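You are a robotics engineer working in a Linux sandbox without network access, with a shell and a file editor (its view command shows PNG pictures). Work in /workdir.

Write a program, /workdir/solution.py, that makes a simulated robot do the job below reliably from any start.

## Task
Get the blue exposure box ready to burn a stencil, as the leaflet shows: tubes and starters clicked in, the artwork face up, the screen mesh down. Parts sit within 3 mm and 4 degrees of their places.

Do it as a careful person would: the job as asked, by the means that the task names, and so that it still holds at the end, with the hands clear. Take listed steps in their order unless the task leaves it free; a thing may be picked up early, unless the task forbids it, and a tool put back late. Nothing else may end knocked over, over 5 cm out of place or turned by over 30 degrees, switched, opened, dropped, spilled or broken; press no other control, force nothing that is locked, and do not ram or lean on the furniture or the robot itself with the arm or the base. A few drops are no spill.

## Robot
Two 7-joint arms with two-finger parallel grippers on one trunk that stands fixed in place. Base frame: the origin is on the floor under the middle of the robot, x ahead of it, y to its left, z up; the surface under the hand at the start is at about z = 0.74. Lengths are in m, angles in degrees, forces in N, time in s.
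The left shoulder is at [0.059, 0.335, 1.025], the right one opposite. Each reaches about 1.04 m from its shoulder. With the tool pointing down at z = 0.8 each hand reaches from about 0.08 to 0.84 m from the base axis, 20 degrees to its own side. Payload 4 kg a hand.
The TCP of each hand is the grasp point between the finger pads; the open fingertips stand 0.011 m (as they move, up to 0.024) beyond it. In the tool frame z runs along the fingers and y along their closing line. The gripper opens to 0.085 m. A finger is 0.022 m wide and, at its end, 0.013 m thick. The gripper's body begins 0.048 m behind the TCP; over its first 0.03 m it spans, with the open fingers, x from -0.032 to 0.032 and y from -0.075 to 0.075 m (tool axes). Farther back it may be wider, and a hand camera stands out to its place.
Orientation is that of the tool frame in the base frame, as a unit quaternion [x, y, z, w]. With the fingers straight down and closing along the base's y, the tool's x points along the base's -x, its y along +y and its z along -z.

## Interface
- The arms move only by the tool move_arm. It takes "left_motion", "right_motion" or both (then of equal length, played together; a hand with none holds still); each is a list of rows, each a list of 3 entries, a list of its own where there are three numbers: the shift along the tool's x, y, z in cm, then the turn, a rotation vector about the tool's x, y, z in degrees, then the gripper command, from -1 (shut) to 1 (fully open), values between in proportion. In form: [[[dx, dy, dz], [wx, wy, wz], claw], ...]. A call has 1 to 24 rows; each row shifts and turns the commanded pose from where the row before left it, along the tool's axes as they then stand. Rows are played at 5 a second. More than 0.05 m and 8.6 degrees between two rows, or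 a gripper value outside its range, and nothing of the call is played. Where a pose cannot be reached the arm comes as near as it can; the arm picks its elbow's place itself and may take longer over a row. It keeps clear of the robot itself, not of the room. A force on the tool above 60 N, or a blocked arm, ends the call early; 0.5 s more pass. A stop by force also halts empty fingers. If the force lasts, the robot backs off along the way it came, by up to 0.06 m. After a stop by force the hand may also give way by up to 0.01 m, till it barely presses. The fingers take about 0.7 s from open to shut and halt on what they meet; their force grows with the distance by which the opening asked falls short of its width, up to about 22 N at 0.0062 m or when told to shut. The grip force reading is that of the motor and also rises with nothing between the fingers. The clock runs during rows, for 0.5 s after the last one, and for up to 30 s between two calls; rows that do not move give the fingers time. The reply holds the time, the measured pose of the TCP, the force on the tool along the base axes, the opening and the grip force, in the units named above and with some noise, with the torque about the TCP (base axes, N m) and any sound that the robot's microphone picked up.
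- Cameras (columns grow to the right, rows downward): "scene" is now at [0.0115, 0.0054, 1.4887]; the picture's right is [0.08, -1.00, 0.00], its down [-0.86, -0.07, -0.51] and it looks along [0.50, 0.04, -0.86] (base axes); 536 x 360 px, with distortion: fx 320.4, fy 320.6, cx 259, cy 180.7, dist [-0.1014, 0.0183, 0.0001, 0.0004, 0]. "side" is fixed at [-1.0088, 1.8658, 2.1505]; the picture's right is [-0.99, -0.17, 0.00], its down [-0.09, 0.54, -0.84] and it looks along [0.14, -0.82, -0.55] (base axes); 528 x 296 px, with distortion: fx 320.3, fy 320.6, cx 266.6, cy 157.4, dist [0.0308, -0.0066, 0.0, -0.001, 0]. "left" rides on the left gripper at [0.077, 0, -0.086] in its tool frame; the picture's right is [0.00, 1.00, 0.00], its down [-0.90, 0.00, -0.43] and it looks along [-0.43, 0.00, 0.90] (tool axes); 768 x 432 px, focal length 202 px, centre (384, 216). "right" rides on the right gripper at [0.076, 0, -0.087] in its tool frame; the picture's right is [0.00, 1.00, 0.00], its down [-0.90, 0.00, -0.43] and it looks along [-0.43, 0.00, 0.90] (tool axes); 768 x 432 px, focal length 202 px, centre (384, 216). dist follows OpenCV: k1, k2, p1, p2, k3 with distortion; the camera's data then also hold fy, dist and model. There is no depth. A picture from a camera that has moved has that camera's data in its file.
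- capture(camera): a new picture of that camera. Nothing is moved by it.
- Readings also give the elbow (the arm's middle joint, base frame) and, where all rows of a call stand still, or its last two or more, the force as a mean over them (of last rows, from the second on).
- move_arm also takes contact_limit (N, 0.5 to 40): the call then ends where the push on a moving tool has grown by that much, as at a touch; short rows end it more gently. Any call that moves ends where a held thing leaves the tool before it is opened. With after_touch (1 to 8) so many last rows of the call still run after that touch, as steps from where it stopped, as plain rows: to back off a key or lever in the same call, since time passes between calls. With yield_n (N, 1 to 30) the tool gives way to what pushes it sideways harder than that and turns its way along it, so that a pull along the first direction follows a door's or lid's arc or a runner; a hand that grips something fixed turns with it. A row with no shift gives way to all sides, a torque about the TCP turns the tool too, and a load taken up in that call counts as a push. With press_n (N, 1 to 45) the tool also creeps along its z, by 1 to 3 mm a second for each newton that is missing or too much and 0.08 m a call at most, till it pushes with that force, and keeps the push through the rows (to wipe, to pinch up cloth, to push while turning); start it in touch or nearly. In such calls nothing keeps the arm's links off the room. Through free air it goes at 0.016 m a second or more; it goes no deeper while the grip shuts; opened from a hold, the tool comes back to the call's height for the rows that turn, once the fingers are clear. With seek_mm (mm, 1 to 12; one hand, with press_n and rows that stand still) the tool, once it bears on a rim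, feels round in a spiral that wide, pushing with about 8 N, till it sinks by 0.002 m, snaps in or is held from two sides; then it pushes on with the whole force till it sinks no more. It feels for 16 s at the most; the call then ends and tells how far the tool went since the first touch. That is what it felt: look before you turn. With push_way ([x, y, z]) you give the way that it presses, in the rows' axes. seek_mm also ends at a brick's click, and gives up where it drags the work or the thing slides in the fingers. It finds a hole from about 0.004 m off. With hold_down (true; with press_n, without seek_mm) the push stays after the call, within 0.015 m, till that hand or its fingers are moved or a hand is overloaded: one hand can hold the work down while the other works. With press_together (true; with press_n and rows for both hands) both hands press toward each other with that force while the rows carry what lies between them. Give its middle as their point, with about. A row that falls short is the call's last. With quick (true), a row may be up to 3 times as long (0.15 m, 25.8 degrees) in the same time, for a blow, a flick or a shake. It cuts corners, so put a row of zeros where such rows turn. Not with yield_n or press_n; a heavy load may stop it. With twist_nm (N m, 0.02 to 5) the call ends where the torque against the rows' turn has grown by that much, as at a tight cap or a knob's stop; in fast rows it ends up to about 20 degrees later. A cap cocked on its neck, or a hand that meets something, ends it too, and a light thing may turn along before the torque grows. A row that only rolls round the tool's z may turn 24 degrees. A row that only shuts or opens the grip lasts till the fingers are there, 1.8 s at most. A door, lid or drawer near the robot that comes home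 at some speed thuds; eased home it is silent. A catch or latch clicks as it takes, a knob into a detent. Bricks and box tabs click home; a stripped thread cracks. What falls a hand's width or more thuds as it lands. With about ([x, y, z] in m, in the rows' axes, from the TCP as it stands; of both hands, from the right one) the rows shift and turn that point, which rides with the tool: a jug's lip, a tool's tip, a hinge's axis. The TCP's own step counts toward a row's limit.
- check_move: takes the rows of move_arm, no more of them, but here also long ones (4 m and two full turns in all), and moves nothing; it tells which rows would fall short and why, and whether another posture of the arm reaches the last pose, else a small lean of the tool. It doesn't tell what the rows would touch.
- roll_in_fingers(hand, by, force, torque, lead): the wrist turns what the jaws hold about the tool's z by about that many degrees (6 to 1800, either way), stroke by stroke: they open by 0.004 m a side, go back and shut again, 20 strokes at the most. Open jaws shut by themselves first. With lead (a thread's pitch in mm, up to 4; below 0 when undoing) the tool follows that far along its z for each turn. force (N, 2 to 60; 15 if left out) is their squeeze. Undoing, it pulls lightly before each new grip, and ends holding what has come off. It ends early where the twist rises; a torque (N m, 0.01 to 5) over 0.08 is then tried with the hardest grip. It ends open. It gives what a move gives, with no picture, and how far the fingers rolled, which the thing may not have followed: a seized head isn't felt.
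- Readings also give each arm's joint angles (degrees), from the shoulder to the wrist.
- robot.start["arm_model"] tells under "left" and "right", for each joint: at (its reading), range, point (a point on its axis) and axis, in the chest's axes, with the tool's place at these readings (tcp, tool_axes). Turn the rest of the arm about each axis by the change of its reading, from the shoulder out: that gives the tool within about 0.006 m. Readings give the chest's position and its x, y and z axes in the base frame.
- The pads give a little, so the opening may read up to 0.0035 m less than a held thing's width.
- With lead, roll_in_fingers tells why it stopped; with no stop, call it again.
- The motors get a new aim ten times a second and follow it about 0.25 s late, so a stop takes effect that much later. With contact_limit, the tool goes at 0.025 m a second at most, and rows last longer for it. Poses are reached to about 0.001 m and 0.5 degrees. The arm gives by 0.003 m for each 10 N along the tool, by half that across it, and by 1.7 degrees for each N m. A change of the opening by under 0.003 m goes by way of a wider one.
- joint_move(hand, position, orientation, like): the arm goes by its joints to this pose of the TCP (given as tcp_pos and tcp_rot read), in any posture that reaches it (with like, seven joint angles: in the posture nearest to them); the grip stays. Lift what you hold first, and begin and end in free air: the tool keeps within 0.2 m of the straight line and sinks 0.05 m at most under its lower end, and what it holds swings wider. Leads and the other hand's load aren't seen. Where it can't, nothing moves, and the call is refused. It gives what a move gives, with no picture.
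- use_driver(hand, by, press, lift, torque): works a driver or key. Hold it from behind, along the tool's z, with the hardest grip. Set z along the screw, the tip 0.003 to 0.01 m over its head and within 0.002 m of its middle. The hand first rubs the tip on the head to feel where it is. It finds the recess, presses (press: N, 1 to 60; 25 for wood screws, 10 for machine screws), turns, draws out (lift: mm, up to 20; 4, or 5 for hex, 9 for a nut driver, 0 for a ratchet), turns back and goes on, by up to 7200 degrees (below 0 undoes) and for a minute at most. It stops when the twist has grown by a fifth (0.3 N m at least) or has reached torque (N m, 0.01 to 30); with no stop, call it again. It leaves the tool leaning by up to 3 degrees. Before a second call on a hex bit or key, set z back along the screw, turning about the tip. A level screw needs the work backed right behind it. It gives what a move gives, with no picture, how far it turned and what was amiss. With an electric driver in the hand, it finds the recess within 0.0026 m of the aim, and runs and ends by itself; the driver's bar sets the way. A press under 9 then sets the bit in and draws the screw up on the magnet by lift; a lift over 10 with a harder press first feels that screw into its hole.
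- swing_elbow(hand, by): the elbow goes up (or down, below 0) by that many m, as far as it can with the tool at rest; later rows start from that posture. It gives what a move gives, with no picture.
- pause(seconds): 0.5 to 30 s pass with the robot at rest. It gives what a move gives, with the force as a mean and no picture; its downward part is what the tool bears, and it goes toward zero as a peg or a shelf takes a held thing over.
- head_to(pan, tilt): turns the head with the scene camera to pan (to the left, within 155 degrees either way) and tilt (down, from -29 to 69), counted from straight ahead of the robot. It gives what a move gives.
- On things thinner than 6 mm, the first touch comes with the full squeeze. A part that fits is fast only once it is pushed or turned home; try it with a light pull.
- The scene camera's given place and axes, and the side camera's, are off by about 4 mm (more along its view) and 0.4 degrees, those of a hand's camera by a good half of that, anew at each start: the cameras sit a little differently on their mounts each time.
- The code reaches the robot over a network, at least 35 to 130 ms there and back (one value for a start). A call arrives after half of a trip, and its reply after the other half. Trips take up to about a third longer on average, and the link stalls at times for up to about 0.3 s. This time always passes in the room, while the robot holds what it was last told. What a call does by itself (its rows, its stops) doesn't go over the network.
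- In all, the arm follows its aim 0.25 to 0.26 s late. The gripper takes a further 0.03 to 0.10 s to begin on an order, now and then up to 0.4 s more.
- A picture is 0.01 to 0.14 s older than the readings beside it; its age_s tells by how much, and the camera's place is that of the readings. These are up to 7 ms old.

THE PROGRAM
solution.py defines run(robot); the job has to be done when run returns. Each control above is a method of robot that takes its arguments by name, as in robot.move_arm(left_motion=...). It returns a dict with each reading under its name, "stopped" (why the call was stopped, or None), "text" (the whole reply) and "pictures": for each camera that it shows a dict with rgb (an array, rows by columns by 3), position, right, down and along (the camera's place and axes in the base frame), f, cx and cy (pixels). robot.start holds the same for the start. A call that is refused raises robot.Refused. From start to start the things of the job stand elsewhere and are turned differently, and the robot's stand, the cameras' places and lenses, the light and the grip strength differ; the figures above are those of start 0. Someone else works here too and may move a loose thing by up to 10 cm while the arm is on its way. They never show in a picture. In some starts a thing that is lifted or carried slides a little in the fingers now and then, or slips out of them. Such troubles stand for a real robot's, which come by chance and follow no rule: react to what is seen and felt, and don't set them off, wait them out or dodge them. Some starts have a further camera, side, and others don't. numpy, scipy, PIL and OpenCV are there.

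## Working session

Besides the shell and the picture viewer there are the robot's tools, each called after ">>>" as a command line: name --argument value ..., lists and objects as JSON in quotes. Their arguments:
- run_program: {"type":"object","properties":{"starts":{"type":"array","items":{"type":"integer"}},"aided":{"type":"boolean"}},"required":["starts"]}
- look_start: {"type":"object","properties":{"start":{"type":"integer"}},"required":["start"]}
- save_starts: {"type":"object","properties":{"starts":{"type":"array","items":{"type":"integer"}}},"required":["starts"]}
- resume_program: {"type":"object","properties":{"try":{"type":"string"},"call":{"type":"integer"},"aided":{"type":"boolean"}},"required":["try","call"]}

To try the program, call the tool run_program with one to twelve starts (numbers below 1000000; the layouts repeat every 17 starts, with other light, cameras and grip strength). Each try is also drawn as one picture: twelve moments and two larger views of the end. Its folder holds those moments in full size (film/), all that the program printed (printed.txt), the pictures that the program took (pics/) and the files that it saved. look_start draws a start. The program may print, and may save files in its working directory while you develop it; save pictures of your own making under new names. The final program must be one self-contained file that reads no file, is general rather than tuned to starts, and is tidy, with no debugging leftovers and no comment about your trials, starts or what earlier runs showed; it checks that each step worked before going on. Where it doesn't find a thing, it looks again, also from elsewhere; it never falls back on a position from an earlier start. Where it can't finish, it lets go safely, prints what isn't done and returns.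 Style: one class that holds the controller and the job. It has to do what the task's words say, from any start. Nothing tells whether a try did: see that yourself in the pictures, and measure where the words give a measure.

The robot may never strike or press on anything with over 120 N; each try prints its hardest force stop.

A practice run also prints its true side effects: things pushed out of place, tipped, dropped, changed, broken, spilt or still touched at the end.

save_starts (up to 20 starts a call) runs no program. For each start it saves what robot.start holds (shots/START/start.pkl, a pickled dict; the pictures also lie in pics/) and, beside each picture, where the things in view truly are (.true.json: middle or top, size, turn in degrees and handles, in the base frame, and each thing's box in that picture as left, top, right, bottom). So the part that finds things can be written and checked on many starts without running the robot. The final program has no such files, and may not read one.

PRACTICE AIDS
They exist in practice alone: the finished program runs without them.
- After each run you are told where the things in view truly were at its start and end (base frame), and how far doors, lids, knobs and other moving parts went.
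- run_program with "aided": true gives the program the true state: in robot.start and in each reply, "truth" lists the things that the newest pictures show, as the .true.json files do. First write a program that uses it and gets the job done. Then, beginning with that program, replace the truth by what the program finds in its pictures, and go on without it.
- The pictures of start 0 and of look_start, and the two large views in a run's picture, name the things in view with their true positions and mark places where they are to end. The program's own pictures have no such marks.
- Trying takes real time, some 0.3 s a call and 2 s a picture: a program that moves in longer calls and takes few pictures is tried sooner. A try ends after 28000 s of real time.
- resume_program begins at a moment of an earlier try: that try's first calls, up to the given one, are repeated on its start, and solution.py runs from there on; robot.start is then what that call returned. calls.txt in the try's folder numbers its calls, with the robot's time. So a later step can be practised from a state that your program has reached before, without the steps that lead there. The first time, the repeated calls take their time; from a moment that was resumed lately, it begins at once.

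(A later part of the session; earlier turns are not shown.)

```bash
cd /workdir && wc -l src/* && cat src/a_shapes.py
```

```text
  246 src/a_shapes.py
  406 src/b_vision.py
  166 src/c_hand.py
  598 src/d_job.py
 1416 total
"""Gets the blue exposure box ready to burn a stencil.

Every part is a small solid model whose edges are fitted to the pictures of the hand cameras.
Each is gripped where the hand has room, measured again in the fingers, lowered into its seat
by touch and checked there before the next one is fetched.
"""
import re
from collections import Counter
from contextlib import suppress
from copy import copy
from functools import lru_cache
from itertools import combinations, product
from types import SimpleNamespace

import cv2
import numpy as np
from scipy.ndimage import maximum_filter1d
from scipy.spatial import ConvexHull
from scipy.spatial.transform import Rotation

MM = 0.001
TABLE, BOARD, CEILING = 0.74, 0.008, 1.05
UP = np.array([0.0, 0.0, 1.0])
DOWN = np.diag([-1.0, 1.0, -1.0, 1.0])
SIDE = {"left": 1, "right": -1}
OPEN = 85.0
WRIST, SHORTEST, LONGEST = 0.3095, 0.25, 0.725
WORK_AREA = (0.55, 0.05), (0.42, 0.72), 0.0035
SURVEY_LINES = (0.52, 0.6, 0.46)
MAP_CORNER, MAP_CELL, MAP_SIZE = (0.0, -0.9), 0.005, (240, 360)


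# ---------------------------------------------------------------- poses

def pose(place=(0, 0, 0), turn=(0, 0, 0)):
    """A 4 x 4 pose from a place (m) and a rotation vector (degrees)."""
    T = np.eye(4)
    T[:3, :3] = Rotation.from_rotvec(turn, degrees=True).as_matrix()
    T[:3, 3] = place
    return T


def spot(x=0.0, y=0.0, z=0.0, turn=(0, 0, 0)):
    """A pose from a place in mm."""
    return pose(np.array([x, y, z]) * MM, turn)


def spin(degrees):
    return pose(turn=(0, 0, degrees))


def inv(T):
    return np.linalg.inv(T)


def carry(T, points):
    """Points taken through one pose or through a stack of poses."""
    return np.asarray(points, float) @ np.swapaxes(T[..., :3, :3], -1, -2) + T[..., None, :3, 3]


def raised(T, height):
    return pose(UP * height) @ T


def nudged(T, step):
    """T turned (step[:3], rad) and shifted (step[3:], m) in its own axes; steps may be stacked."""
    D = np.tile(np.eye(4), step.shape[:-1] + (1, 1))
    D[..., :3, :3] = Rotation.from_rotvec(step[..., :3]).as_matrix()
    D[..., :3, 3] = step[..., 3:]
    return T @ D


def step_between(A, B):
    D = inv(A) @ B
    return np.r_[Rotation.from_matrix(D[:3, :3]).as_rotvec(), D[:3, 3]]


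def spread(degrees, millimetres):
    """Six standard deviations in the units of a step."""
    return np.r_[np.radians(degrees) * np.ones(3), np.multiply(millimetres, MM) * np.ones(3)]


def wrap(degrees):
    return (degrees + 180.0) % 360.0 - 180.0


def heading(way):
    return np.degrees(np.arctan2(way[..., 1], way[..., 0]))


def angle(a, b):
    return np.degrees(np.arctan2(np.linalg.norm(np.cross(a, b), axis=-1), np.sum(a * b, -1)))


def unit(v):
    return v / (np.linalg.norm(v, axis=-1, keepdims=True) + 1e-12)


# ---------------------------------------------------------------- models of the parts (mm)

def oblong(x0, x1, y0, y1):
    return [(x0, y0), (x1, y0), (x1, y1), (x0, y1)]


def cross(long_x, long_y, notch_x, notch_y):
    half = [(long_x, -long_y), (long_x, long_y), (notch_x, long_y), (notch_x, notch_y),
            (-notch_x, notch_y), (-notch_x, long_y)]
    return half + [(-x, -y) for x, y in half]


def loop(corners, z):
    return [((*a, z), (*b, z)) for a, b in zip(corners, corners[1:] + corners[:1])]


def edges(*blocks):
    lines = []
    for *plan, z0, z1 in blocks:
        corners = oblong(*plan)
        lines += loop(corners, z0) + loop(corners, z1) + [((*c, z0), (*c, z1)) for c in corners]
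    return lines


def both_ends(*blocks):
    return [b for x0, x1, *rest in blocks for b in ((x0, x1, *rest), (-x1, -x0, *rest))]


def both_sides(*blocks):
    return [b for x0, x1, y0, y1, *z in blocks for b in ((x0, x1, y0, y1, *z), (x0, x1, -y1, -y0, *z))]


def walls(outer_x, outer_y, inner_x, inner_y, z0, z1):
    return (both_ends((inner_x, outer_x, -outer_y, outer_y, z0, z1))
            + both_sides((-outer_x, outer_x, inner_y, outer_y, z0, z1)))


def ring(radius, z, count, x=0.0):
    turns = np.arange(count) * 2 * np.pi / count
    return [(x + radius * np.cos(a), radius * np.sin(a), z) for a in turns]


def model(name, lines=(), blocks=(), drums=(), circles=(), tints=(), beside=(), step=3.0, lures=(),
          tumbled=(), chamfer=0.0, **traits):
    """Edge samples and solids of a part.

    blocks: (x0, x1, y0, y1, z0, z1); drums: (x, y, bore, radius, z0, z1);
    circles: (x, y, radius, z); tints: (colour, points that show it);
    beside: points next to it that lack its first colour while it lies loose;
    chamfer: how far the rims are cut back, which leaves blunt edges that show only in outline;
    lures: offsets at which a fit can look right and be wrong;
    rests, tumbled: poses on a floor, the right way up and not; twins: turns that leave it the same.
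    """
    points, ways = [], []
    for a, b in np.array(lines, float).reshape(-1, 2, 3):
        count = int(np.linalg.norm(b - a) / step)
        points += [a + (b - a) * (i + 0.5) / count for i in range(count)]
        ways += [unit(b - a)] * count
    rims = [(x, y, r, z) for x, y, bore, radius, z0, z1 in drums
            for r in (bore, radius) if r for z in (z0, z1)]
    for x, y, r, z in [*circles, *rims]:
        for way in np.array(ring(1.0, 0.0, max(12, int(2 * np.pi * r / step)))):
            points.append(np.array([x, y, z]) + r * way)
            ways.append(np.cross(UP, way))
    points = np.array(points) * MM
    return SimpleNamespace(
        name=name, points=points, ways=np.array(ways), step=step * MM, lures=lures, tumbled=tumbled,
        blocks=np.array(blocks, float).reshape(-1, 6) * MM,
        drums=np.array(drums, float).reshape(-1, 6) * MM,
        tints=[(colour, np.array(where, float) * MM) for colour, where in tints],
        beside=np.array(beside, float).reshape(-1, 3) * MM,
        blunt=np.abs(np.abs(points[:, 2]) - points[:, 2].max() + chamfer * MM) < 0.1 * chamfer * MM,
        size=np.linalg.norm(points, axis=1).max(), round=not len(blocks), **traits)


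def box_model():
    holders = []
    for y in TUBE_ROWS:
        holders += both_ends((69.2, 80, y - 11.4, y + 11.4, 15, 43.5), (52.4, 69.2, y - 11.4, y + 11.4, 15, 25),
                             (57.5, 63, y + 8.6, y + 11.4, 25, 34), (57.5, 63, y - 11.4, y - 8.6, 25, 34))
    inside = oblong(-104, 104, -79, 79)
    return model(
        "box", edges((-110, 110, -85, 85, 0, 62), *holders) + loop(inside, 62) + loop(inside, 15),
        walls(110, 85, 104, 79, 0, 62) + holders + [(-110, 110, -85, 85, 0, 15)],
        [(x, y, 11.2, 14.7, 15, 22.5) for x, y in SOCKETS],
        tints=[("blue", [(x, y, 58) for x, y in product((-107, 0, 107), (-82, 0, 82)) if x or y])],
        rests=[spin(a) for a in range(0, 360, 3)], twins=[np.eye(4)])


def deck_model():
    blocks = both_ends((92, 104.5, -40, 40, 13, 31), *both_sides((51, 85, 67, 78, 13, 22)))
    plate = walls(110, 85, 55.8, 46, 6, 13) + both_ends(*both_sides((16, 110, 28.8, 85, 6, 13)))
    lines = (edges((-110, 110, -85, 85, 7, 13), *blocks)
             + loop(cross(55.8, 28.8, 16, 46), 13) + loop(cross(50, 23, 16, 46), 6.5))
    return model("deck", lines, blocks + plate,
                 tints=[("wood", [(x, y, 13) for x, y in product((-72, -34, 34, 72), (-50, 50))])],
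                 rests=[spin(a) for a in range(0, 180, 3)], twins=HALF_TURNS)


def artwork_model():
    plate = (-55, 55, -28, 28, 0, 6)
    return model("artwork", edges(plate), [plate],
                 circles=[(x, 0, r, 6) for x, r in product((-25.3, 25.3), (18.4, 22))],
                 tints=[("white", [(x, y, 6) for x, y in product((-48, 0, 48), (-21, 21))])],
                 rests=[spin(a) for a in range(0, 180, 5)], twins=HALF_TURNS)


def screen_model():
    lines = (edges((-90, 90, -65, 65, 0, 20)) + loop(oblong(-68, 68, -43, 43), 20)
             + loop(oblong(-64, 64, -39, 39), 0.5))
    return model("screen", lines, walls(90, 65, 68, 43, 0, 20) + [(-68, 68, -43, 43, 0, 0.45)],
                 tints=[("teal", [(x, y, 0.5) for x, y in product((-45, 0, 45), (-20, 20))])],
                 rests=[spin(a) for a in range(0, 180, 4)], twins=HALF_TURNS)


def pad_model():
    wood, foam = (-66.4, 66.4, -41.3, 41.3, 13, 22.5), (-66, 66, -41, 41, 0, 13)
    posts = [(0, 8.8, 1.0, 54.8)] + [(x, 5, 2, 48.5) for x in PEGS]
    return model("pad", loop(oblong(*wood[:4]), 22.5) + loop(oblong(*foam[:4]), 0), [wood, foam],
                 [(x, 0, 0, radius, 22.5, top - chamfer) for x, radius, chamfer, top in posts],
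                 [(x, 0, radius - chamfer, top) for x, radius, chamfer, top in posts], step=2.0,
                 tints=[("red", ring(3, 48, 4)), ("wood", [(x, y, 22.5) for x, y in product((-22, 22), (-28, 28))])],
                 rests=[spin(a) for a in range(0, 180, 5)], twins=HALF_TURNS)


def round_model(name, bore, radius, half, colour, where, chamfer=0.0, **more):
    """A turned part with its axis along z and its origin in its middle."""
    drums = [(0, 0, bore, radius - cut, chamfer - cut - half, half - chamfer + cut) for cut in {0.0, chamfer}]
    standing = [spot(z=half)] if half < 2 * radius else []
    lying = [spin(a) @ spot(z=radius, turn=(0, 90, 0)) for a in range(0, 180, 15 if standing else 5)]
    twins = [pose(turn=(end, 0, 0)) @ spin(a) for end in (0, 180) for a in np.arange(0, 360, 7.5)]
    return model(name, drums=drums, tints=[(colour, where)], step=1.5, chamfer=chamfer,
                 rests=standing or lying, tumbled=lying if standing else [], twins=twins, **more)


HALF_TURNS = [np.eye(4), spin(180)]
GLASS = 59.6
TUBE_ROWS = (46.0, 4.0)
SOCKETS = ((-45.2, -46.4), (45.2, -46.4))
PEGS = (-42.8, 42.8)
BOX, DECK, ARTWORK, SCREEN, PAD = box_model(), deck_model(), artwork_model(), screen_model(), pad_model()
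TUBE = round_model("tube", 0, 7.95, 68, "white", [(0, 0, z) for z in (-55, -47, -20, 20, 47, 55)],
                   beside=[(0, y, z) for y, z in [*product((-15, 15), (-40, 0, 40)), *product([0], (-72, -65, 65, 72))]],
                   circles=[(0, 0, 8, z) for z in (-GLASS, GLASS)])
STARTER = round_model("starter", 0, 10.35, 18, "green", ring(4, 10, 3) + ring(4, -10, 3), chamfer=1.5)
WEIGHT = round_model("weight", 5.5, 21, 10, "grey", ring(13, 0, 6),
                     lures=[pose(turn=way) for way in ring(18, 0, 6)])
```

```bash
cd /workdir && cat src/b_vision.py
```

```text
# ---------------------------------------------------------------- pictures

# colour: log of red over green, log of blue over green, width, least brightness
COLOURS = {"blue": (-0.22, 0.3, 0.2, 10), "wood": (0.18, -0.32, 0.13, 40), "white": (0.01, -0.01, 0.09, 135),
           "teal": (-0.66, 0.17, 0.25, 25), "red": (0.9, -0.1, 0.35, 30), "green": (-0.55, -0.38, 0.22, 15),
           "grey": (0.03, -0.02, 0.1, 20)}


def make_view(picture, tool, mount, covered):
    """A hand camera's picture with its slopes; covered holds convex bodies that block the sight."""
    rgb = cv2.GaussianBlur(picture["rgb"].astype(np.float32), (0, 0), 0.6)
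    given = pose(picture["position"])
    given[:3, :3] = Rotation.from_matrix(np.c_[picture["right"], picture["down"], picture["along"]]).as_matrix()
    view = SimpleNamespace(
        tool=tool, given=given, T=nudged(given, mount), f=picture["f"], rgb=rgb, maps={}, load=[],
        centre=np.array([picture["cx"], picture["cy"]]), free=np.zeros(rgb.shape[:2], np.float32),
        dx=cv2.Scharr(rgb, cv2.CV_32F, 1, 0) / 32, dy=cv2.Scharr(rgb, cv2.CV_32F, 0, 1) / 32)
    view.free[3:-3, 3:-3] = 1
    for body in covered:
        outline = cv2.convexHull(np.clip(pixel(view, body), -3000, 3000).astype(np.int32))
        cv2.fillConvexPoly(view.free, outline, 0)
        cv2.polylines(view.free, [outline], True, 0, 5)
    return view


def pixel(view, points):
    seen = (points - view.T[:3, 3]) @ view.T[:3, :3]
    return seen[..., :2] / np.maximum(seen[..., 2:], 1e-3) * view.f + view.centre


def pick(image, uv):
    """The image's values at a table of pixel places; zero outside."""
    return cv2.remap(image, uv.astype(np.float32), None, cv2.INTER_LINEAR)


def tint(view, colour):
    """How well each pixel agrees with a colour, from 0 to 1."""
    if colour not in view.maps:
        red, blue, width, least = COLOURS[colour]
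        r, g, b = cv2.split(np.log(view.rgb + 8))
        off = ((r - g - red) ** 2 + (b - g - blue) ** 2) / width ** 2
        view.maps[colour] = np.clip(view.rgb.max(2) / least * 3 - 2.4, 0, 1) / (1 + off ** 2) * view.free
    return view.maps[colour]


def doubled(dx, dy):
    """Slopes as vectors of twice their angle, which makes both signs of an edge alike."""
    flat, slant, power = [a.sum(-1) for a in (dx * dx - dy * dy, 2 * dx * dy, dx * dx + dy * dy)]
    return np.stack([flat, slant], -1) / (power[..., None] + 60)


def doubled_normal(way):
    x, y = np.moveaxis(unit(way[..., :2]), -1, 0)
    return np.stack([y * y - x * x, -2 * x * y], -1)


def grain(view, blur):
    if blur not in view.maps:
        view.maps[blur] = cv2.GaussianBlur(doubled(view.dx, view.dy) * view.free[..., None], (0, 0), blur)
    return view.maps[blur]


def hidden(shape, points, eye, skin=0.15 * MM):
    """Which points the shape's solids hide from the eye (all in the shape's frame)."""
    ray = eye - points
    ray[np.abs(ray) < 1e-9] = 1e-9
    a = (shape.blocks[:, None, 0::2] + skin - points) / ray
    b = (shape.blocks[:, None, 1::2] - skin - points) / ray
    near, far = np.minimum(a, b).max(2), np.maximum(a, b).min(2)
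    out = ((near < far) & (far > 0) & (near < 1)).any(0)
    for x, y, bore, radius, z0, z1 in shape.drums:
        t0, t1 = np.clip(np.sort((np.array([[z0 + skin], [z1 - skin]]) - points[:, 2]) / ray[:, 2], 0), 0, 1)
        start, way = points[:, :2] - (x, y), ray[:, :2]
        nearest = np.clip(-(start * way).sum(1) / (way * way).sum(1), t0, t1)
        r0, r1, least = (np.linalg.norm(start + way * t[:, None], axis=1) for t in (t0, t1, nearest))
        out |= (t1 > t0) & (least < radius - skin) & (np.maximum(r0, r1) > bore + skin)
    return out


def outline(shape, eye):
    """Edge points and their directions as they are seen from the eye (in the shape's frame)."""
    toward = eye - shape.points
    faint = ((shape.points * toward)[:, :2].sum(1) > 0) & (shape.points[:, 2] * toward[:, 2] > 0) & shape.blunt
    points, ways = [shape.points[~faint]], [shape.ways[~faint]]
    for x, y, _, radius, z0, z1 in shape.drums:
        count = min(int((z1 - z0) / shape.step), 32)
        heights = z0 + (z1 - z0) * (np.arange(count) + 0.5) / count
        half = np.arccos(min(1.0, radius / (np.hypot(eye[0] - x, eye[1] - y) + 1e-9)))
        for a in np.arctan2(eye[1] - y, eye[0] - x) + np.array([-half, half]):
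            points.append((x + radius * np.cos(a), y + radius * np.sin(a), 0) + np.outer(heights, UP))
            ways.append(np.tile(UP, (count, 1)))
    points, ways = np.vstack(points), np.vstack(ways)
    shown = ~hidden(shape, points, eye)
    return points[shown], ways[shown]


def in_sight(view, points, others):
    shown = pick(view.free, pixel(view, points)[None])[0] > 0.99
    eye = view.T[:3, 3]
    for shape, T in [*others, *view.load]:
        rays = unit(points - eye)
        off = np.linalg.norm(np.cross(rays, T[:3, 3] - eye), axis=1)
        doubt = shown & (off < shape.size)
        if doubt.any():
            shown[doubt] = ~hidden(shape, carry(inv(T), points[doubt]), carry(inv(T), [eye])[0], 0.4 * MM)
    return shown


def visible(view, shape, T, others):
    """The shape's edge points that the view should show, and their normals in the picture."""
    points, ways = outline(shape, carry(inv(T), [view.T[:3, 3]])[0])
    shown = in_sight(view, carry(T, points), others)
    points, ways = points[shown], ways[shown]
    along = pixel(view, carry(T, points + ways * 1e-4)) - pixel(view, carry(T, points))
    return points, unit(along[:, ::-1] * (1, -1))


def match(view, T, points, normals, reach):
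    """For each edge point the nearest clear edge of the picture across it, within reach pixels."""
    uv = pixel(view, carry(T, points))
    steps = np.arange(-reach - 0.5, reach + 0.6, 0.5)
    line = uv[:, None] + normals[:, None] * steps[:, None]
    dx, dy = pick(view.dx, line), pick(view.dy, line)
    nx, ny = normals.T[:, :, None, None]
    across, along = np.linalg.norm(dx * nx + dy * ny, axis=2), np.linalg.norm(dx * ny - dy * nx, axis=2)
    mid = across[:, 1:-1]
    peak = (mid >= across[:, :-2]) & (mid > across[:, 2:]) & (mid > 1.2 * along[:, 1:-1])
    k = (peak * mid / (mid + 8) * np.exp(-(steps[1:-1] / reach) ** 2)).argmax(1)
    i = np.arange(len(k))
    a, b, c = across[i, k], across[i, k + 1], across[i, k + 2]
    off = steps[k + 1] + 0.25 * np.clip((a - c) / np.minimum(a - 2 * b + c, -1e-6), -1, 1)
    return SimpleNamespace(view=view, points=points, normals=normals, at=uv + normals * off[:, None],
                           off=off, sure=peak[i, k] * b ** 2 / (b ** 2 + along[i, k + 1] ** 2 + 9))


def misses(found, T):
    """How far (pixels) the matched edges lie from the shape at pose T."""
    return ((pixel(found.view, carry(T, found.points)) - found.at) * found.normals).sum(-1)


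def solve(misses_of, sure, pull, stiffness, scale):
    """The small step that makes the misses least, with outliers ignored and a pull to the prior."""
    base = misses_of(np.zeros(len(pull)))
    slope = np.stack([misses_of(e) - base for e in np.eye(len(pull)) * 1e-6], 1) / 1e-6
    step = np.zeros(len(pull))
    for _ in range(5):
        weighted = slope.T * sure / (1 + ((base + slope @ step) / scale) ** 2) ** 2
        step = np.linalg.solve(weighted @ slope + np.diag(stiffness), stiffness * pull - weighted @ base)
    return step


def fit(shape, T, views, others=(), sigma=spread(15, 20), prior=None, pivot=np.eye(4), reaches=(3, 2, 1.5, 1.5)):
    """The pose near T at which the shape's edges meet those of the views; score tells how well.

    sigma tells how far it may be from the prior, in the axes of the pivot (a pose in the shape's frame).
    """
    prior = T if prior is None else prior
    seen = [(view, *visible(view, shape, T, others)) for view in views]
    seen = [s for s in seen if len(s[1]) >= 20]
    if not seen:
        return SimpleNamespace(T=T, score=0.0, count=0, matches=[])
    back = inv(pivot)
    for reach in reaches:
        found = [match(view, T, points, normals, reach) for view, points, normals in seen]
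        sure = np.concatenate([f.sure for f in found])
        step = solve(lambda step: np.concatenate([misses(f, nudged(T @ pivot, step) @ back) for f in found]),
                     sure, step_between(T @ pivot, prior @ pivot), 0.5 / sigma ** 2, 0.4 * reach)
        T = nudged(T @ pivot, step) @ back
    hits = sure / (1 + (np.concatenate([misses(f, T) for f in found]) / 0.9) ** 4)
    return SimpleNamespace(T=T, score=hits.mean() * colour_share(shape, T, views, others),
                           count=len(hits), matches=found)


def colour_share(shape, T, views, others):
    """1 where the shape shows its colours, less where it doesn't."""
    share = 1.0
    for colour, points in shape.tints:
        points = carry(T, points)
        values = np.concatenate([pick(tint(v, colour), pixel(v, points)[None])[0][in_sight(v, points, others)]
                                 for v in views])
        if len(values):
            share *= min(1.0, 0.3 + 1.4 * values.mean())
    return share


def settle(shape, T, views, others, sigma, pivot=np.eye(4)):
    """A pose within about sigma of T whose edges lie on those of the views, by a shrinking cloud of trials."""
    random = np.random.default_rng(0)
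    middle, scatter = np.zeros(6), np.diag(sigma ** 2)
    for blur in (2.5, 2.5, 2.5, 1.2, 1.2, 1.2, 1.2):
        steps = random.multivariate_normal(middle, scatter, 300)
        trials, centre = (nudged(T @ pivot, step) @ inv(pivot) for step in (steps, middle))
        total, count = np.zeros(len(steps)), 1
        for view in views:
            points, normals = visible(view, shape, centre, others)
            if len(points) >= 20:
                some = slice(None, None, len(points) // 100 + 1)
                edge = pick(grain(view, blur), pixel(view, carry(trials, points[some])))
                total -= (edge * doubled_normal(normals[some])).sum((1, 2))
                count += edge.shape[1]
        best = steps[np.argsort(0.002 * ((steps / sigma) ** 2).sum(1) - total / count)[:24]]
        middle, scatter = best.mean(0), 1.2 * np.cov(best.T) + 0.03 * scatter
    return nudged(T @ pivot, middle) @ inv(pivot)


def centred(T, views, others):
    """A tube's poses along its axis at which its even glass seems to end at the darker caps, with their merits."""
    step, inner, outer = 0.25 * MM, 64, 20
    shifts = np.arange(-100, 101) * step
    merit = np.zeros(len(shifts))
    for view, end in product(views, (1, -1)):
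        facing = np.radians(heading(carry(inv(T), [view.T[:3, 3]])[0]) + np.array([-62, -48, -32, 32, 48, 62]))
        z = end * (GLASS * MM + shifts[0] + step * (np.arange(-inner, len(shifts) + outer - 1) + 0.5))
        lines = carry(T, np.stack(np.broadcast_arrays(
            7.7 * MM * np.cos(facing)[:, None], 7.7 * MM * np.sin(facing)[:, None], z), -1))
        light = np.log(pick(view.rgb, pixel(view, lines)).mean(-1) + 8)
        light[~in_sight(view, lines.reshape(-1, 3), others).reshape(light.shape)] = np.nan
        runs = np.lib.stride_tricks.sliding_window_view(light, inner + outer, axis=1)
        glass, cap = runs[..., :inner], runs[..., inner:]
        sharpness = np.linalg.norm(np.diff(pixel(view, lines[0, [0, -1]]), axis=0)) / abs(z[-1] - z[0]) * MM
        drop = np.nan_to_num(glass.mean(-1) - cap.mean(-1) - glass.std(-1))
        merit += (drop / (np.abs(drop).max(1, keepdims=True) + 0.25)).sum(0)[::end] * sharpness
    merit /= 1 + (shifts / 0.02) ** 2
    peaks = np.flatnonzero((merit == maximum_filter1d(merit, 25)) & (merit > 0.45 * max(merit.max(), 1e-3)))
    return [(merit[i], T @ pose(UP * shifts[i])) for i in peaks] or [(1.0, T)]


def measure(shape, T, views, others=(), sigma=spread(5, 4), pivot=np.eye(4)):
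    """The best fit of a shape that lies within about sigma of T."""
    best = max((fit(shape, start, views, others, 2 * sigma, T, pivot)
                for start in (T, settle(shape, T, views, others, sigma, pivot))), key=lambda f: f.score)
    if shape is TUBE:
        along = np.r_[np.zeros(3), np.abs(pivot[2, :3])] > 0.7
        fits = [(merit, fit(shape, start, views, others, np.where(along, 0.1 * MM, 2 * sigma), None, pivot, (2, 1.5)))
                for merit, start in centred(best.T, views, others)]
        return max(fits, key=lambda pair: pair[0] * pair[1].score ** 2)[1]
    rivals = [fit(shape, best.T @ lure, views, others, 2 * sigma, T, pivot) for lure in shape.lures]
    return max([best] + rivals, key=lambda f: f.score)


def straightened(shape, found, views, others):
    """A small part's tilt is hard to see: it counts as standing straight where that fits nearly as well."""
    if shape.tumbled and abs(found.T[2, 2]) > 0.98:
        straight = fit(shape, pose(found.T[:3, 3]), views, others, spread(0.01, 3))
        if straight.score > found.score - 0.04:
            return straight
    return found


def in_fingers(shape, T, view, others):
    """The fit of a part that was gripped at T, and whether it has clearly sunk or slid from there."""
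    pivot = inv(T) @ view.tool
    firm = measure(shape, T, [view], others, spread((0.3, 0.15, 0.3), (0.4, 0.3, 0.08)), pivot)
    sunk = max((fit(shape, raised(T, -drop * MM), [view], others, spread(0.3, (0.3, 0.6, 1.5)), None, pivot)
                for drop in np.arange(2.5, 15, 2.5)), key=lambda f: f.score)
    slid = measure(shape, T, [view], others, spread((1.5, 7, 1.5), (5, 0.5, 5)), pivot)
    best = firm
    for rival, doubt in ((sunk, 4), (slid, 10)):
        if rival.score > best.score + 0.05 + doubt / (rival.count + 1):
            best = rival
    log('  held', '%.2f' % firm.score, S6(step_between(T @ pivot, firm.T @ pivot)), '| %.2f %.2f' % (sunk.score, slid.score), '' if best is firm else 'MOVED ' + S6(step_between(T @ pivot, best.T @ pivot)), firm.count, ERR(shape, T, view.tool))  #DEV
    return best.T, best is not firm


def plan_views(views, middle, half, cell):
    """A function that gives the views' edges or a colour as a map of a level plane, mean over the views."""
    x, y = (np.arange(c - h, c + h, cell) for c, h in zip(middle, half))
    plane = np.stack([*np.meshgrid(x, y), np.zeros((len(y), len(x)))], -1).astype(np.float32)
    maps = {}

    def layer(level, colour=None):
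        if (level, colour) not in maps:
            total, count = 0.0, 0.4
            for view in views:
                uv = pixel(view, plane + (TABLE + level * cell) * UP)
                steep = (view.T[2, 3] - TABLE) / np.linalg.norm(plane + TABLE * UP - view.T[:3, 3], axis=2)
                weight = (cv2.erode(pick(view.free, uv), None) * steep ** 4).astype(np.float32)[..., None]
                if colour:
                    value = pick(tint(view, colour), uv)[..., None]
                else:
                    image = pick(view.rgb, uv)
                    value = doubled(*(cv2.Sobel(image, -1, *d) / 10 for d in ((1, 0), (0, 1))))
                total, count = total + value * weight, count + weight
            maps[level, colour] = [cv2.GaussianBlur(m, (0, 0), 0.6) for m in np.moveaxis(total / count, -1, 0)]
        return maps[level, colour]

    layer.plane, layer.cell = plane, cell
    return layer


def sweep(shape, rests, layer, others, count):
    """The places on a map where the shape, in one of these poses over the table, is likeliest."""
    rows, columns = layer.plane.shape[:2]
    best, which = np.zeros((rows, columns), np.float32), np.zeros((rows, columns), int)

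    def add(total, image, point, weight):
        dx, dy = np.round(point[:2] / layer.cell).astype(int)
        part = total[max(0, -dy):rows - max(0, dy), max(0, -dx):columns - max(0, dx)]
        part += image[max(0, dy):rows - max(0, -dy), max(0, dx):columns - max(0, -dx)] * np.float32(weight)

    for index, T in enumerate(rests):
        points, ways = outline(shape, carry(inv(T), [UP * 50])[0])
        points, ways = carry(T, points), ways @ T[:3, :3].T
        level = np.flatnonzero(np.abs(ways[:, 2]) < 0.7)
        some = level[::len(level) // 60 + 1]
        total = np.zeros((rows, columns), np.float32)
        for point, normal in zip(points[some], doubled_normal(ways[some])):
            for image, weight in zip(layer(round(point[2] / layer.cell)), normal):
                add(total, image, point, weight / len(some))
        for colour, where in shape.tints:
            for point in carry(T, where):
                add(total, layer(round(point[2] / layer.cell), colour)[0], point, 0.3 / len(where) / len(shape.tints))
        for point in carry(T, shape.beside):
            add(total, layer(round(T[2, 3] / layer.cell), shape.tints[0][0])[0], point, -0.6 / len(shape.beside))
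        which[total > best] = index
        best = np.maximum(best, total)
    found = []
    for _ in range(20 * count):
        row, column = np.unravel_index(best.argmax(), best.shape)
        T = pose(layer.plane[row, column] + TABLE * UP) @ rests[which[row, column]]
        cv2.circle(best, (int(column), int(row)), int(0.25 * shape.size / layer.cell) + 2, 0, -1)
        if not collides(shape, T, others):
            found.append(T)
        if len(found) == count:
            break
    return found


def credit(shape, found, views, others):
    """How far a fit can be trusted to be a loose part that lies in the open."""
    if found.count == 0 or collides(shape, found.T, others):
        return 0.0
    bare = sum(len(visible(view, shape, found.T, ())[0]) for view in views)
    points = carry(found.T, shape.beside)
    alike = [value for view in views if len(points)
             for value in pick(tint(view, shape.tints[0][0]), pixel(view, points)[None])[0][in_sight(view, points, ())]]
    return found.score * min(1.0, 1.8 * found.count / max(bare, 1)) * min(1.0, 1.25 - np.mean(alike or [0]))


def search(shape, rests, views, layer, others, count):
    """The fits of a shape at its likeliest places on a map."""
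    return [measure(shape, T, views, others) for T in sweep(shape, rests, layer, others, count)]


def calibrate(views, T):
    """The step from a hand camera's given place to its true one, from views of the box on the table."""
    alone = [fit(BOX, settle(BOX, T, [view], (), spread(1, 4)), [view]) for view in views]
    found = [f.matches[0] for f in alone if f.count > 300 and f.score > 0.5]
    if len(found) < 3:
        return None
    level = pose([*T[:2, 3], TABLE], heading(T[:3, 0]) * UP)
    sigma = np.r_[spread(0.2, 5), spread((0.03, 0.03, 5), (20, 20, 0.05))]
    both = np.zeros(12)

    def all_misses(step):
        for f in found:
            f.view.T = nudged(f.view.given, (both + step)[:6])
        return np.concatenate([misses(f, nudged(level, (both + step)[6:])) for f in found])

    for scale in (100, 10, 3, 1.5):
        both += solve(all_misses, np.concatenate([f.sure for f in found]), -both, 5 / sigma ** 2, scale)
    return both[:6] if np.median(np.abs(all_misses(0))) < 0.5 else None


def stereo(first, second):
    """Points of the room (base frame) from two views taken a few centimetres apart."""
    base = second.T[:3, 3] - first.T[:3, 3]
    right = unit(base)
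    below = unit(np.cross(-UP, right))
    axes = np.c_[right, below, np.cross(right, below)]
    focal, middle = 150.0, np.array([360, 130])
    u, v = np.meshgrid(np.arange(2 * middle[0]), np.arange(2 * middle[1]))
    rays = np.stack([(u - middle[0]) / focal, (v - middle[1]) / focal, np.ones(u.shape)], -1) @ axes.T
    greys, free = [], []
    for view in (first, second):
        uv = pixel(view, view.T[:3, 3] + rays)
        greys.append(pick(view.rgb, uv).astype(np.uint8))
        free.append(cv2.erode(pick(view.free, uv), np.ones((7, 7))) > 0.99)
    matcher = cv2.StereoSGBM_create(0, 64, 5, P1=400, P2=3000, disp12MaxDiff=1, uniquenessRatio=20,
                                    speckleWindowSize=150, speckleRange=1)
    shift = matcher.compute(*greys) / 16
    lively = cv2.blur(np.abs(cv2.Sobel(greys[0], cv2.CV_32F, 1, 0)).sum(2), (3, 3)) > 24
    good = (shift > 4) & lively & free[0] & free[1][v, np.clip(u - shift, 0, u).astype(int)]
    return first.T[:3, 3] + rays[good] * (focal * np.linalg.norm(base) / shift[good])[:, None]


def distance(shape, points):
    """Signed distance of points (in the shape's frame) from its solids."""
    p = points[..., None, :]
    outside = [np.maximum(shape.blocks[:, 0::2] - p, p - shape.blocks[:, 1::2])]
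    x, y, bore, radius, z0, z1 = shape.drums.T
    r = np.hypot(p[..., 0] - x, p[..., 1] - y)
    outside.append(np.stack([np.maximum(r - radius, np.where(bore > 0, bore - r, -1)),
                             np.maximum(z0 - p[..., 2], p[..., 2] - z1)], -1))
    return np.concatenate([np.linalg.norm(np.maximum(d, 0), axis=-1) + np.minimum(d.max(-1), 0)
                           for d in outside], -1).min(-1)


def collides(shape, T, others):
    """Whether a shape at T would be well inside the table or one of the others."""
    points = carry(T, np.vstack([shape.points, shape.points * 0.6]))
    return points[:, 2].min() < TABLE - 8 * MM or any(
        np.linalg.norm(T[:3, 3] - To[:3, 3]) < shape.size + other.size
        and np.mean(distance(other, carry(inv(To), points)) < -1.5 * MM) > 0.04 for other, To in others)
```

```bash
cd /workdir && cat src/c_hand.py && cat build.py devtail.py summ.sh
```

```text
# ---------------------------------------------------------------- the hand and the arm

def tip(gap):
    """How far (mm) the fingertips stand beyond the grasp point at an opening (mm)."""
    return 10.8 + 57.5 * (np.sqrt(1 - ((gap / 2 - 5.7) / 57.5) ** 2) - 0.768)


def hand_bodies(gap):
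    """Convex bodies (corner points, tool frame) of the fingers, their links and the palm."""
    g, t = gap / 2, tip(gap)
    sides = [(11, [(g, t), (g + 8, t), (g + 13, t - 12), (g + 21, t - 38), (g, t - 38)]),
             (14, [(g + 2, t - 38), (g + 14, t - 20), (g + 26, t - 30), (g + 32, t - 46), (g + 32, t - 58), (g + 2, t - 52)]),
             (19.5, [(g + 1, t - 44), (g + 8, t - 37), (g + 15, t - 44), (21, -80), (6, -80)]),
             (14, [(56, -44), (66, -34), (75, -42), (69, -95), (54, -95)])]
    bodies = [[(x, s * y, z) for y, z in profile for x in (-half, half)] for half, profile in sides for s in (1, -1)]
    bodies.append([(s * x, y, z) for x, z in ((18, -60), (32, -72), (38, -95)) for y in (-38, 38) for s in (1, -1)])
    return [np.array(body) * MM for body in bodies]



def skin(corners, step):
    """Points on the edges and across the faces of a convex body."""
    pairs = {pair for face in ConvexHull(corners).simplices for pair in combinations(sorted(face), 2)}
    return np.vstack([np.linspace(a, b, int(np.linalg.norm(b - a) / step) + 2) for a, b in corners[sorted(pairs), :]])


@lru_cache
def hand_points(gap):
    """Points on the whole hand, with its camera and wrist (tool frame)."""
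    camera = np.array(list(product((30, 100), (-24, 24), (-125, -64)))) * MM
    wrist = np.array([point for z in (-95, -170, -260) for point in ring(48, z, 8)]) * MM
    points = np.vstack([skin(body, 7 * MM) for body in hand_bodies(gap)] + [skin(camera, 20 * MM), wrist])
    return points[np.unique(np.round(points / (4 * MM)), axis=0, return_index=True)[1]]


def upright(place, yaw, lean=(0, 0)):
    """The tool pointing down at a place, turned about the vertical and then leant."""
    return pose(place, yaw * UP) @ pose(turn=(*lean, 0)) @ DOWN


def yaw_and_lean(T):
    quaternion = Rotation.from_matrix((T @ DOWN)[:3, :3]).as_quat()
    yaw = np.degrees(2 * np.arctan2(quaternion[2], quaternion[3]))
    return yaw, np.degrees(step_between(spin(yaw), T @ DOWN)[:2])


def shoulder(hand):
    return np.array([0.059, 0.335 * SIDE[hand], 1.025])


def easy_yaw(hand, place):
    """The tool's yaw at a place with the last joint in the middle of its range."""
    return heading(place - shoulder(hand)) + 180


def roll(hand, T):
    return wrap(yaw_and_lean(T)[0] - easy_yaw(hand, T[:3, 3]))


def stretch(hand, T):
    """The distance from the shoulder to the wrist."""
    return np.linalg.norm(T[:3, 3] - WRIST * T[:3, 2] - shoulder(hand))


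def within_reach(hand, T):
    """T leant about the grasp point as far as the arm needs to get there."""
    axis = unit(np.cross(T[:3, 3] - shoulder(hand), UP))
    for degrees in range(45):
        leant = pose(T[:3, 3], axis * degrees) @ pose(-T[:3, 3]) @ T
        if stretch(hand, leant) < LONGEST - 5 * MM:
            break
    return leant


def strain(hand, T):
    """The cost of a tool pose for the arm; infinite where it can't be taken."""
    far, near = stretch(hand, raised(T, 0.03)), stretch(hand, T)
    turn, tilt, across = abs(roll(hand, T)), angle(T[:3, 2], -UP), -SIDE[hand] * T[1, 3]
    if far > LONGEST or near < SHORTEST or turn > 160 or tilt > 62 or across > 0.22:
        return np.inf
    excess = np.array([(far - LONGEST + 0.035) / 0.02, (SHORTEST + 0.06 - near) / 0.03,
                       (turn - 100) / 30, tilt / 20, across / 0.1])
    return (np.maximum(excess, 0) ** 2).sum()


def leg(start, goal, length=0.035, degrees=8.0):
    """Poses in small steps on the straight way from start to goal."""
    step = step_between(start, goal)
    count = int(max(np.linalg.norm(step[3:]) / length, np.degrees(np.linalg.norm(step[:3])) / degrees)) + 1
    return list(nudged(start, np.outer(np.arange(1, count + 1) / count, step)))


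# ---------------------------------------------------------------- heights of what stands on the table

def cells(points):
    """Row and column of points in a height map."""
    index = ((points[..., :2] - MAP_CORNER) / MAP_CELL).astype(int)
    return tuple(np.moveaxis(np.clip(index, 0, np.array(MAP_SIZE) - 1), -1, 0))


def widened(heights, margin):
    size = 2 * round(margin / MAP_CELL) + 1
    return cv2.dilate(heights, cv2.getStructuringElement(cv2.MORPH_ELLIPSE, (size, size)))


def heights_of(things):
    """A height map in which each thing fills its outline up to its top."""
    heights = np.zeros(MAP_SIZE, np.float32)
    for points in sorted((carry(T, shape.points) for shape, T in things), key=lambda p: p[:, 2].max()):
        cv2.fillConvexPoly(heights, cv2.convexHull(np.int32(cells(points)[::-1]).T), float(points[:, 2].max()))
    return heights


def clutter(cloud, things):
    """A height map of what a cloud of points shows besides the known things; beside the table all counts as wall."""
    cloud = cloud[(cloud[:, 0] > 0.24) & (cloud[:, 2] < TABLE + 0.27)]
    _, which, counts = np.unique(np.round(cloud / 0.01), axis=0, return_inverse=True, return_counts=True)
    cloud = cloud[counts[which.ravel()] >= 8]
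    heights = np.zeros(MAP_SIZE, np.float32)
    np.maximum.at(heights, cells(cloud), cloud[:, 2])
    heights[(heights < TABLE + 0.028) | (widened(heights_of(things), 0.01) > 0)] = 0
    labels = cv2.connectedComponents(np.uint8(widened(heights, MAP_CELL) > 0))[1]
    heights[np.bincount(labels.ravel(), heights.ravel() > 0)[labels] < 40] = 0
    right, left = np.percentile(cells(cloud[np.abs(cloud[:, 2] - TABLE) < 0.01])[1], (0.05, 99.95)).astype(int)
    heights[:, :right] = heights[:, left + 1:] = CEILING + 0.3
    return heights


# ---------------------------------------------------------------- grips and seats (mm)

def grips(width, opening, release, spots, pitches, yaws=(0, 180), frame=np.eye(4)):
    """Ways to hold a part, each with the tool's pose in the part's frame, the fingers' gaps and a cost.

    spots: (x, y, z, how far the fingertips reach below that point, cost).
    """
    ways = []
    for (x, y, z, low, cost), yaw, pitch in product(spots, yaws, pitches):
        bite = (low - 11 * abs(np.sin(np.radians(pitch)))) / np.cos(np.radians(pitch))
        T = frame @ spot(x, y, z, yaw * UP) @ DOWN @ spot(turn=(0, pitch, 0)) @ spot(z=bite - tip(width))
        ways.append(SimpleNamespace(T=T, width=width, opening=opening, release=release,
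                                    cost=cost + (pitch / 20) ** 2))
    return ways


def seat(shape, base, T, entry, clicks=False):
    """A part's place on its base; entry is the height over it at which the part meets its guides."""
    return SimpleNamespace(shape=shape, base=base, T=T, entry=entry * MM, clicks=clicks)


PITCHES = (0, -12, 12, -24, 24)
STEEP_PITCHES = (0, -15, 15, -30, 30, -45, 45)
GRIPS = {
    "tube": grips(15.5, 36, 26, [(x, 0, 0, 6, (x / 18) ** 2) for x in (0, -12, 12, -24, 24, -34, 34)],
                  PITCHES, [0], pose(turn=(0, -90, 0))),
    "starter": grips(21, 42, 31, [(0, 0, 4, 8, 0), (0, 0, 10, 7, 1)], STEEP_PITCHES, [0]),
    "deck": grips(39, 58, 50, [(0, y, 9.5, 7.5, 0) for y in (-65.5, 65.5)], PITCHES),
    "artwork": grips(56, 74, 63, [(0, 0, 3, 9, 0), (0, 0, 3, 2.3, 8)], (0, -10, 10, -20, 20)),
    "screen": grips(22, 42, 32, [(x, y, 10, 6, (x / 15) ** 2) for x, y in product((0, -15, 15), (-54, 54))], PITCHES),
    "pad": grips(17.2, 40, 30, [(0, 0, 40, 10, 0)], PITCHES, range(0, 360, 20)),
    "weight": grips(42, 62, 52, [(0, 0, 0, 7, 0), (0, 0, 4, 6, 2)], STEEP_PITCHES, [0]),
}
SEATS = [*(seat(TUBE, BOX, spot(0, y, 34, (0, 90, 0)), 18, clicks=True) for y in TUBE_ROWS),
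         *(seat(STARTER, BOX, spot(x, y, 33.3), 7.5, clicks=True) for x, y in SOCKETS),
         seat(DECK, BOX, spot(z=55), 7), seat(ARTWORK, DECK, spot(z=6.8), 6.5), seat(SCREEN, DECK, spot(z=13), 18),
         seat(PAD, SCREEN, spot(z=2), 18), *(seat(WEIGHT, PAD, spot(x, 0, 32), 25) for x in PEGS)]
import glob,sys
S=''.join(open(f).read() for f in sorted(glob.glob('/workdir/src/*.py')))
if sys.argv[1]=='final': S=''.join(l for l in S.splitlines(True) if '#DEV' not in l)
else: S+=open('/workdir/devtail.py').read()+''.join(open(f).read() for f in sys.argv[2:])
open('/workdir/solution.py','w').write(S); compile(S,'solution.py','exec'); print(len(S.splitlines()),'lines')


# ---- DEV
import pickle, time, traceback
np.set_printoptions(precision=2, suppress=True, linewidth=200)
_F = open('log.txt', 'w'); _T0 = time.time(); _S = SimpleNamespace(n=0, calls=0, truth={}, pic=None, clock=0)
def log(*a): print('%3d' % _S.calls, *a, file=_F, flush=True)
def S6(s): return '[%.1f %.1f %.1f|%.1f %.1f %.1f]' % (*np.degrees(s[:3]), *(s[3:] * 1000))
NAMES = {'box': 'exposure box', 'deck': 'window deck', 'artwork': 'artwork plate', 'screen': 'coated screen', 'pad': 'pressure pad', 'tube': 'lamp tube', 'starter': 'lamp starter', 'weight': 'ring weight'}
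MID = {'box': 31, 'deck': 15.5, 'artwork': 3, 'screen': 10, 'pad': 27.5, 'tube': 0, 'starter': 0, 'weight': 0}
def ERR(shape, T, tool=None):
    ts = _S.truth.get(NAMES[shape.name])
    if not ts: return ''
    c = carry(T, [[0, 0, MID[shape.name] * MM]])[0]
    t = min(ts, key=lambda t: np.linalg.norm(c - t['centre']))
    if tool is not None: return 'true-prior(%.1f %.1f %.1f) tilt %s' % (*(tool[:3, :3].T @ (t['centre'] - c) * 1000), t.get('tilt'))
    return 'e(%.1f %.1f %.1f)' % tuple((c - t['centre']) * 1000)
def keep(job, view):
    ok, png = cv2.imencode('.png', _S.pic['rgb'])
    pickle.dump(dict(pic={**_S.pic, 'rgb': png}, hand=job.hand, read={k: v for k, v in job.reading.items() if k not in ('pictures', 'truth')}, truth=_S.last_truth,
                     mount=job.mounts.get(job.hand), parts=[(p.shape.name, p.T) for p in job.stack + job.loose], nstack=len(job.stack),
                     held=job.held and (job.held.part.shape.name, job.held.T, job.held.prior)), open('v%03d.pk' % _S.calls, 'wb'))
def dump(job):
    pickle.dump(dict(hand=job.hand, mounts=job.mounts, stack=[(p.shape.name, p.T) for p in job.stack], loose=[(p.shape.name, p.T) for p in job.loose], clutter=job.clutter, clock=_S.clock), open('s%03d.pk' % _S.calls, 'wb'))
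class Proxy:
    def __init__(s, r): s.r = r; s.start = r.start; s.Refused = r.Refused
    def __getattr__(s, name):
        def call(**k):
            _S.calls += 1
            r = getattr(s.r, name)(**k)
            if name == 'capture':
                _S.pic = r['pictures'][k['camera']]; _S.last_truth = r.get('truth')
                for t in r.get('truth') or []:
                    if 'size' in t:
                        old = [o for o in _S.truth.get(t['name'], []) if np.linalg.norm(np.subtract(o['centre'], t['centre'])) > 0.015]
                        _S.truth[t['name']] = (old + [t])[-8:]
            else:
                _S.clock = r.get('clock')
                notes = [l[:110] for l in r['text'].split('\n') if any(w in l for w in ('heard', 'reach', 'leant', 'stopped', 'went'))]
                if notes and name != 'swing_elbow':
                    h = 'left' if 'left_motion' in k else 'right'
                    log('    >', {a: b for a, b in k.items() if 'motion' not in a and a != 'push_way'}, ' / '.join(notes), 'F', r[h + '_contact_force'], *(['J', np.round(r[h + '_joint angles']).astype(int)] if 'reach' in r['text'] or 'leant' in r['text'] else []))
            return r
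        return call
def run(robot):
    job = ExposureBoxJob(Proxy(robot))
    try: DEVMAIN(job)
    except Exception: log(traceback.format_exc()); print('CRASH')
    log('END real %.0f s, sim %s' % (time.time() - _T0, _S.clock))
def DEVMAIN(job): job.run()
# summ.sh RUNPREFIX : compact view of the logs
for d in runs/$1*; do echo "== $d"; grep -E "SETBACK|REFUSED|LOST|MOVED|CHECK|END|Error|seek|press h|found.* up [-0]\.[0-8]|heard: (thud|pop)" $d/log.txt | grep -v "found tube" | sed 's/stopped in row.*//; s/  held.*MOVED/ MOVED/' | awk '/CHECK/{c=c" "substr($3,1,3) $4"/"$6; next} {if(c)print c; c=""; print substr($0,1,130)} END{if(c)print c}'; done
```

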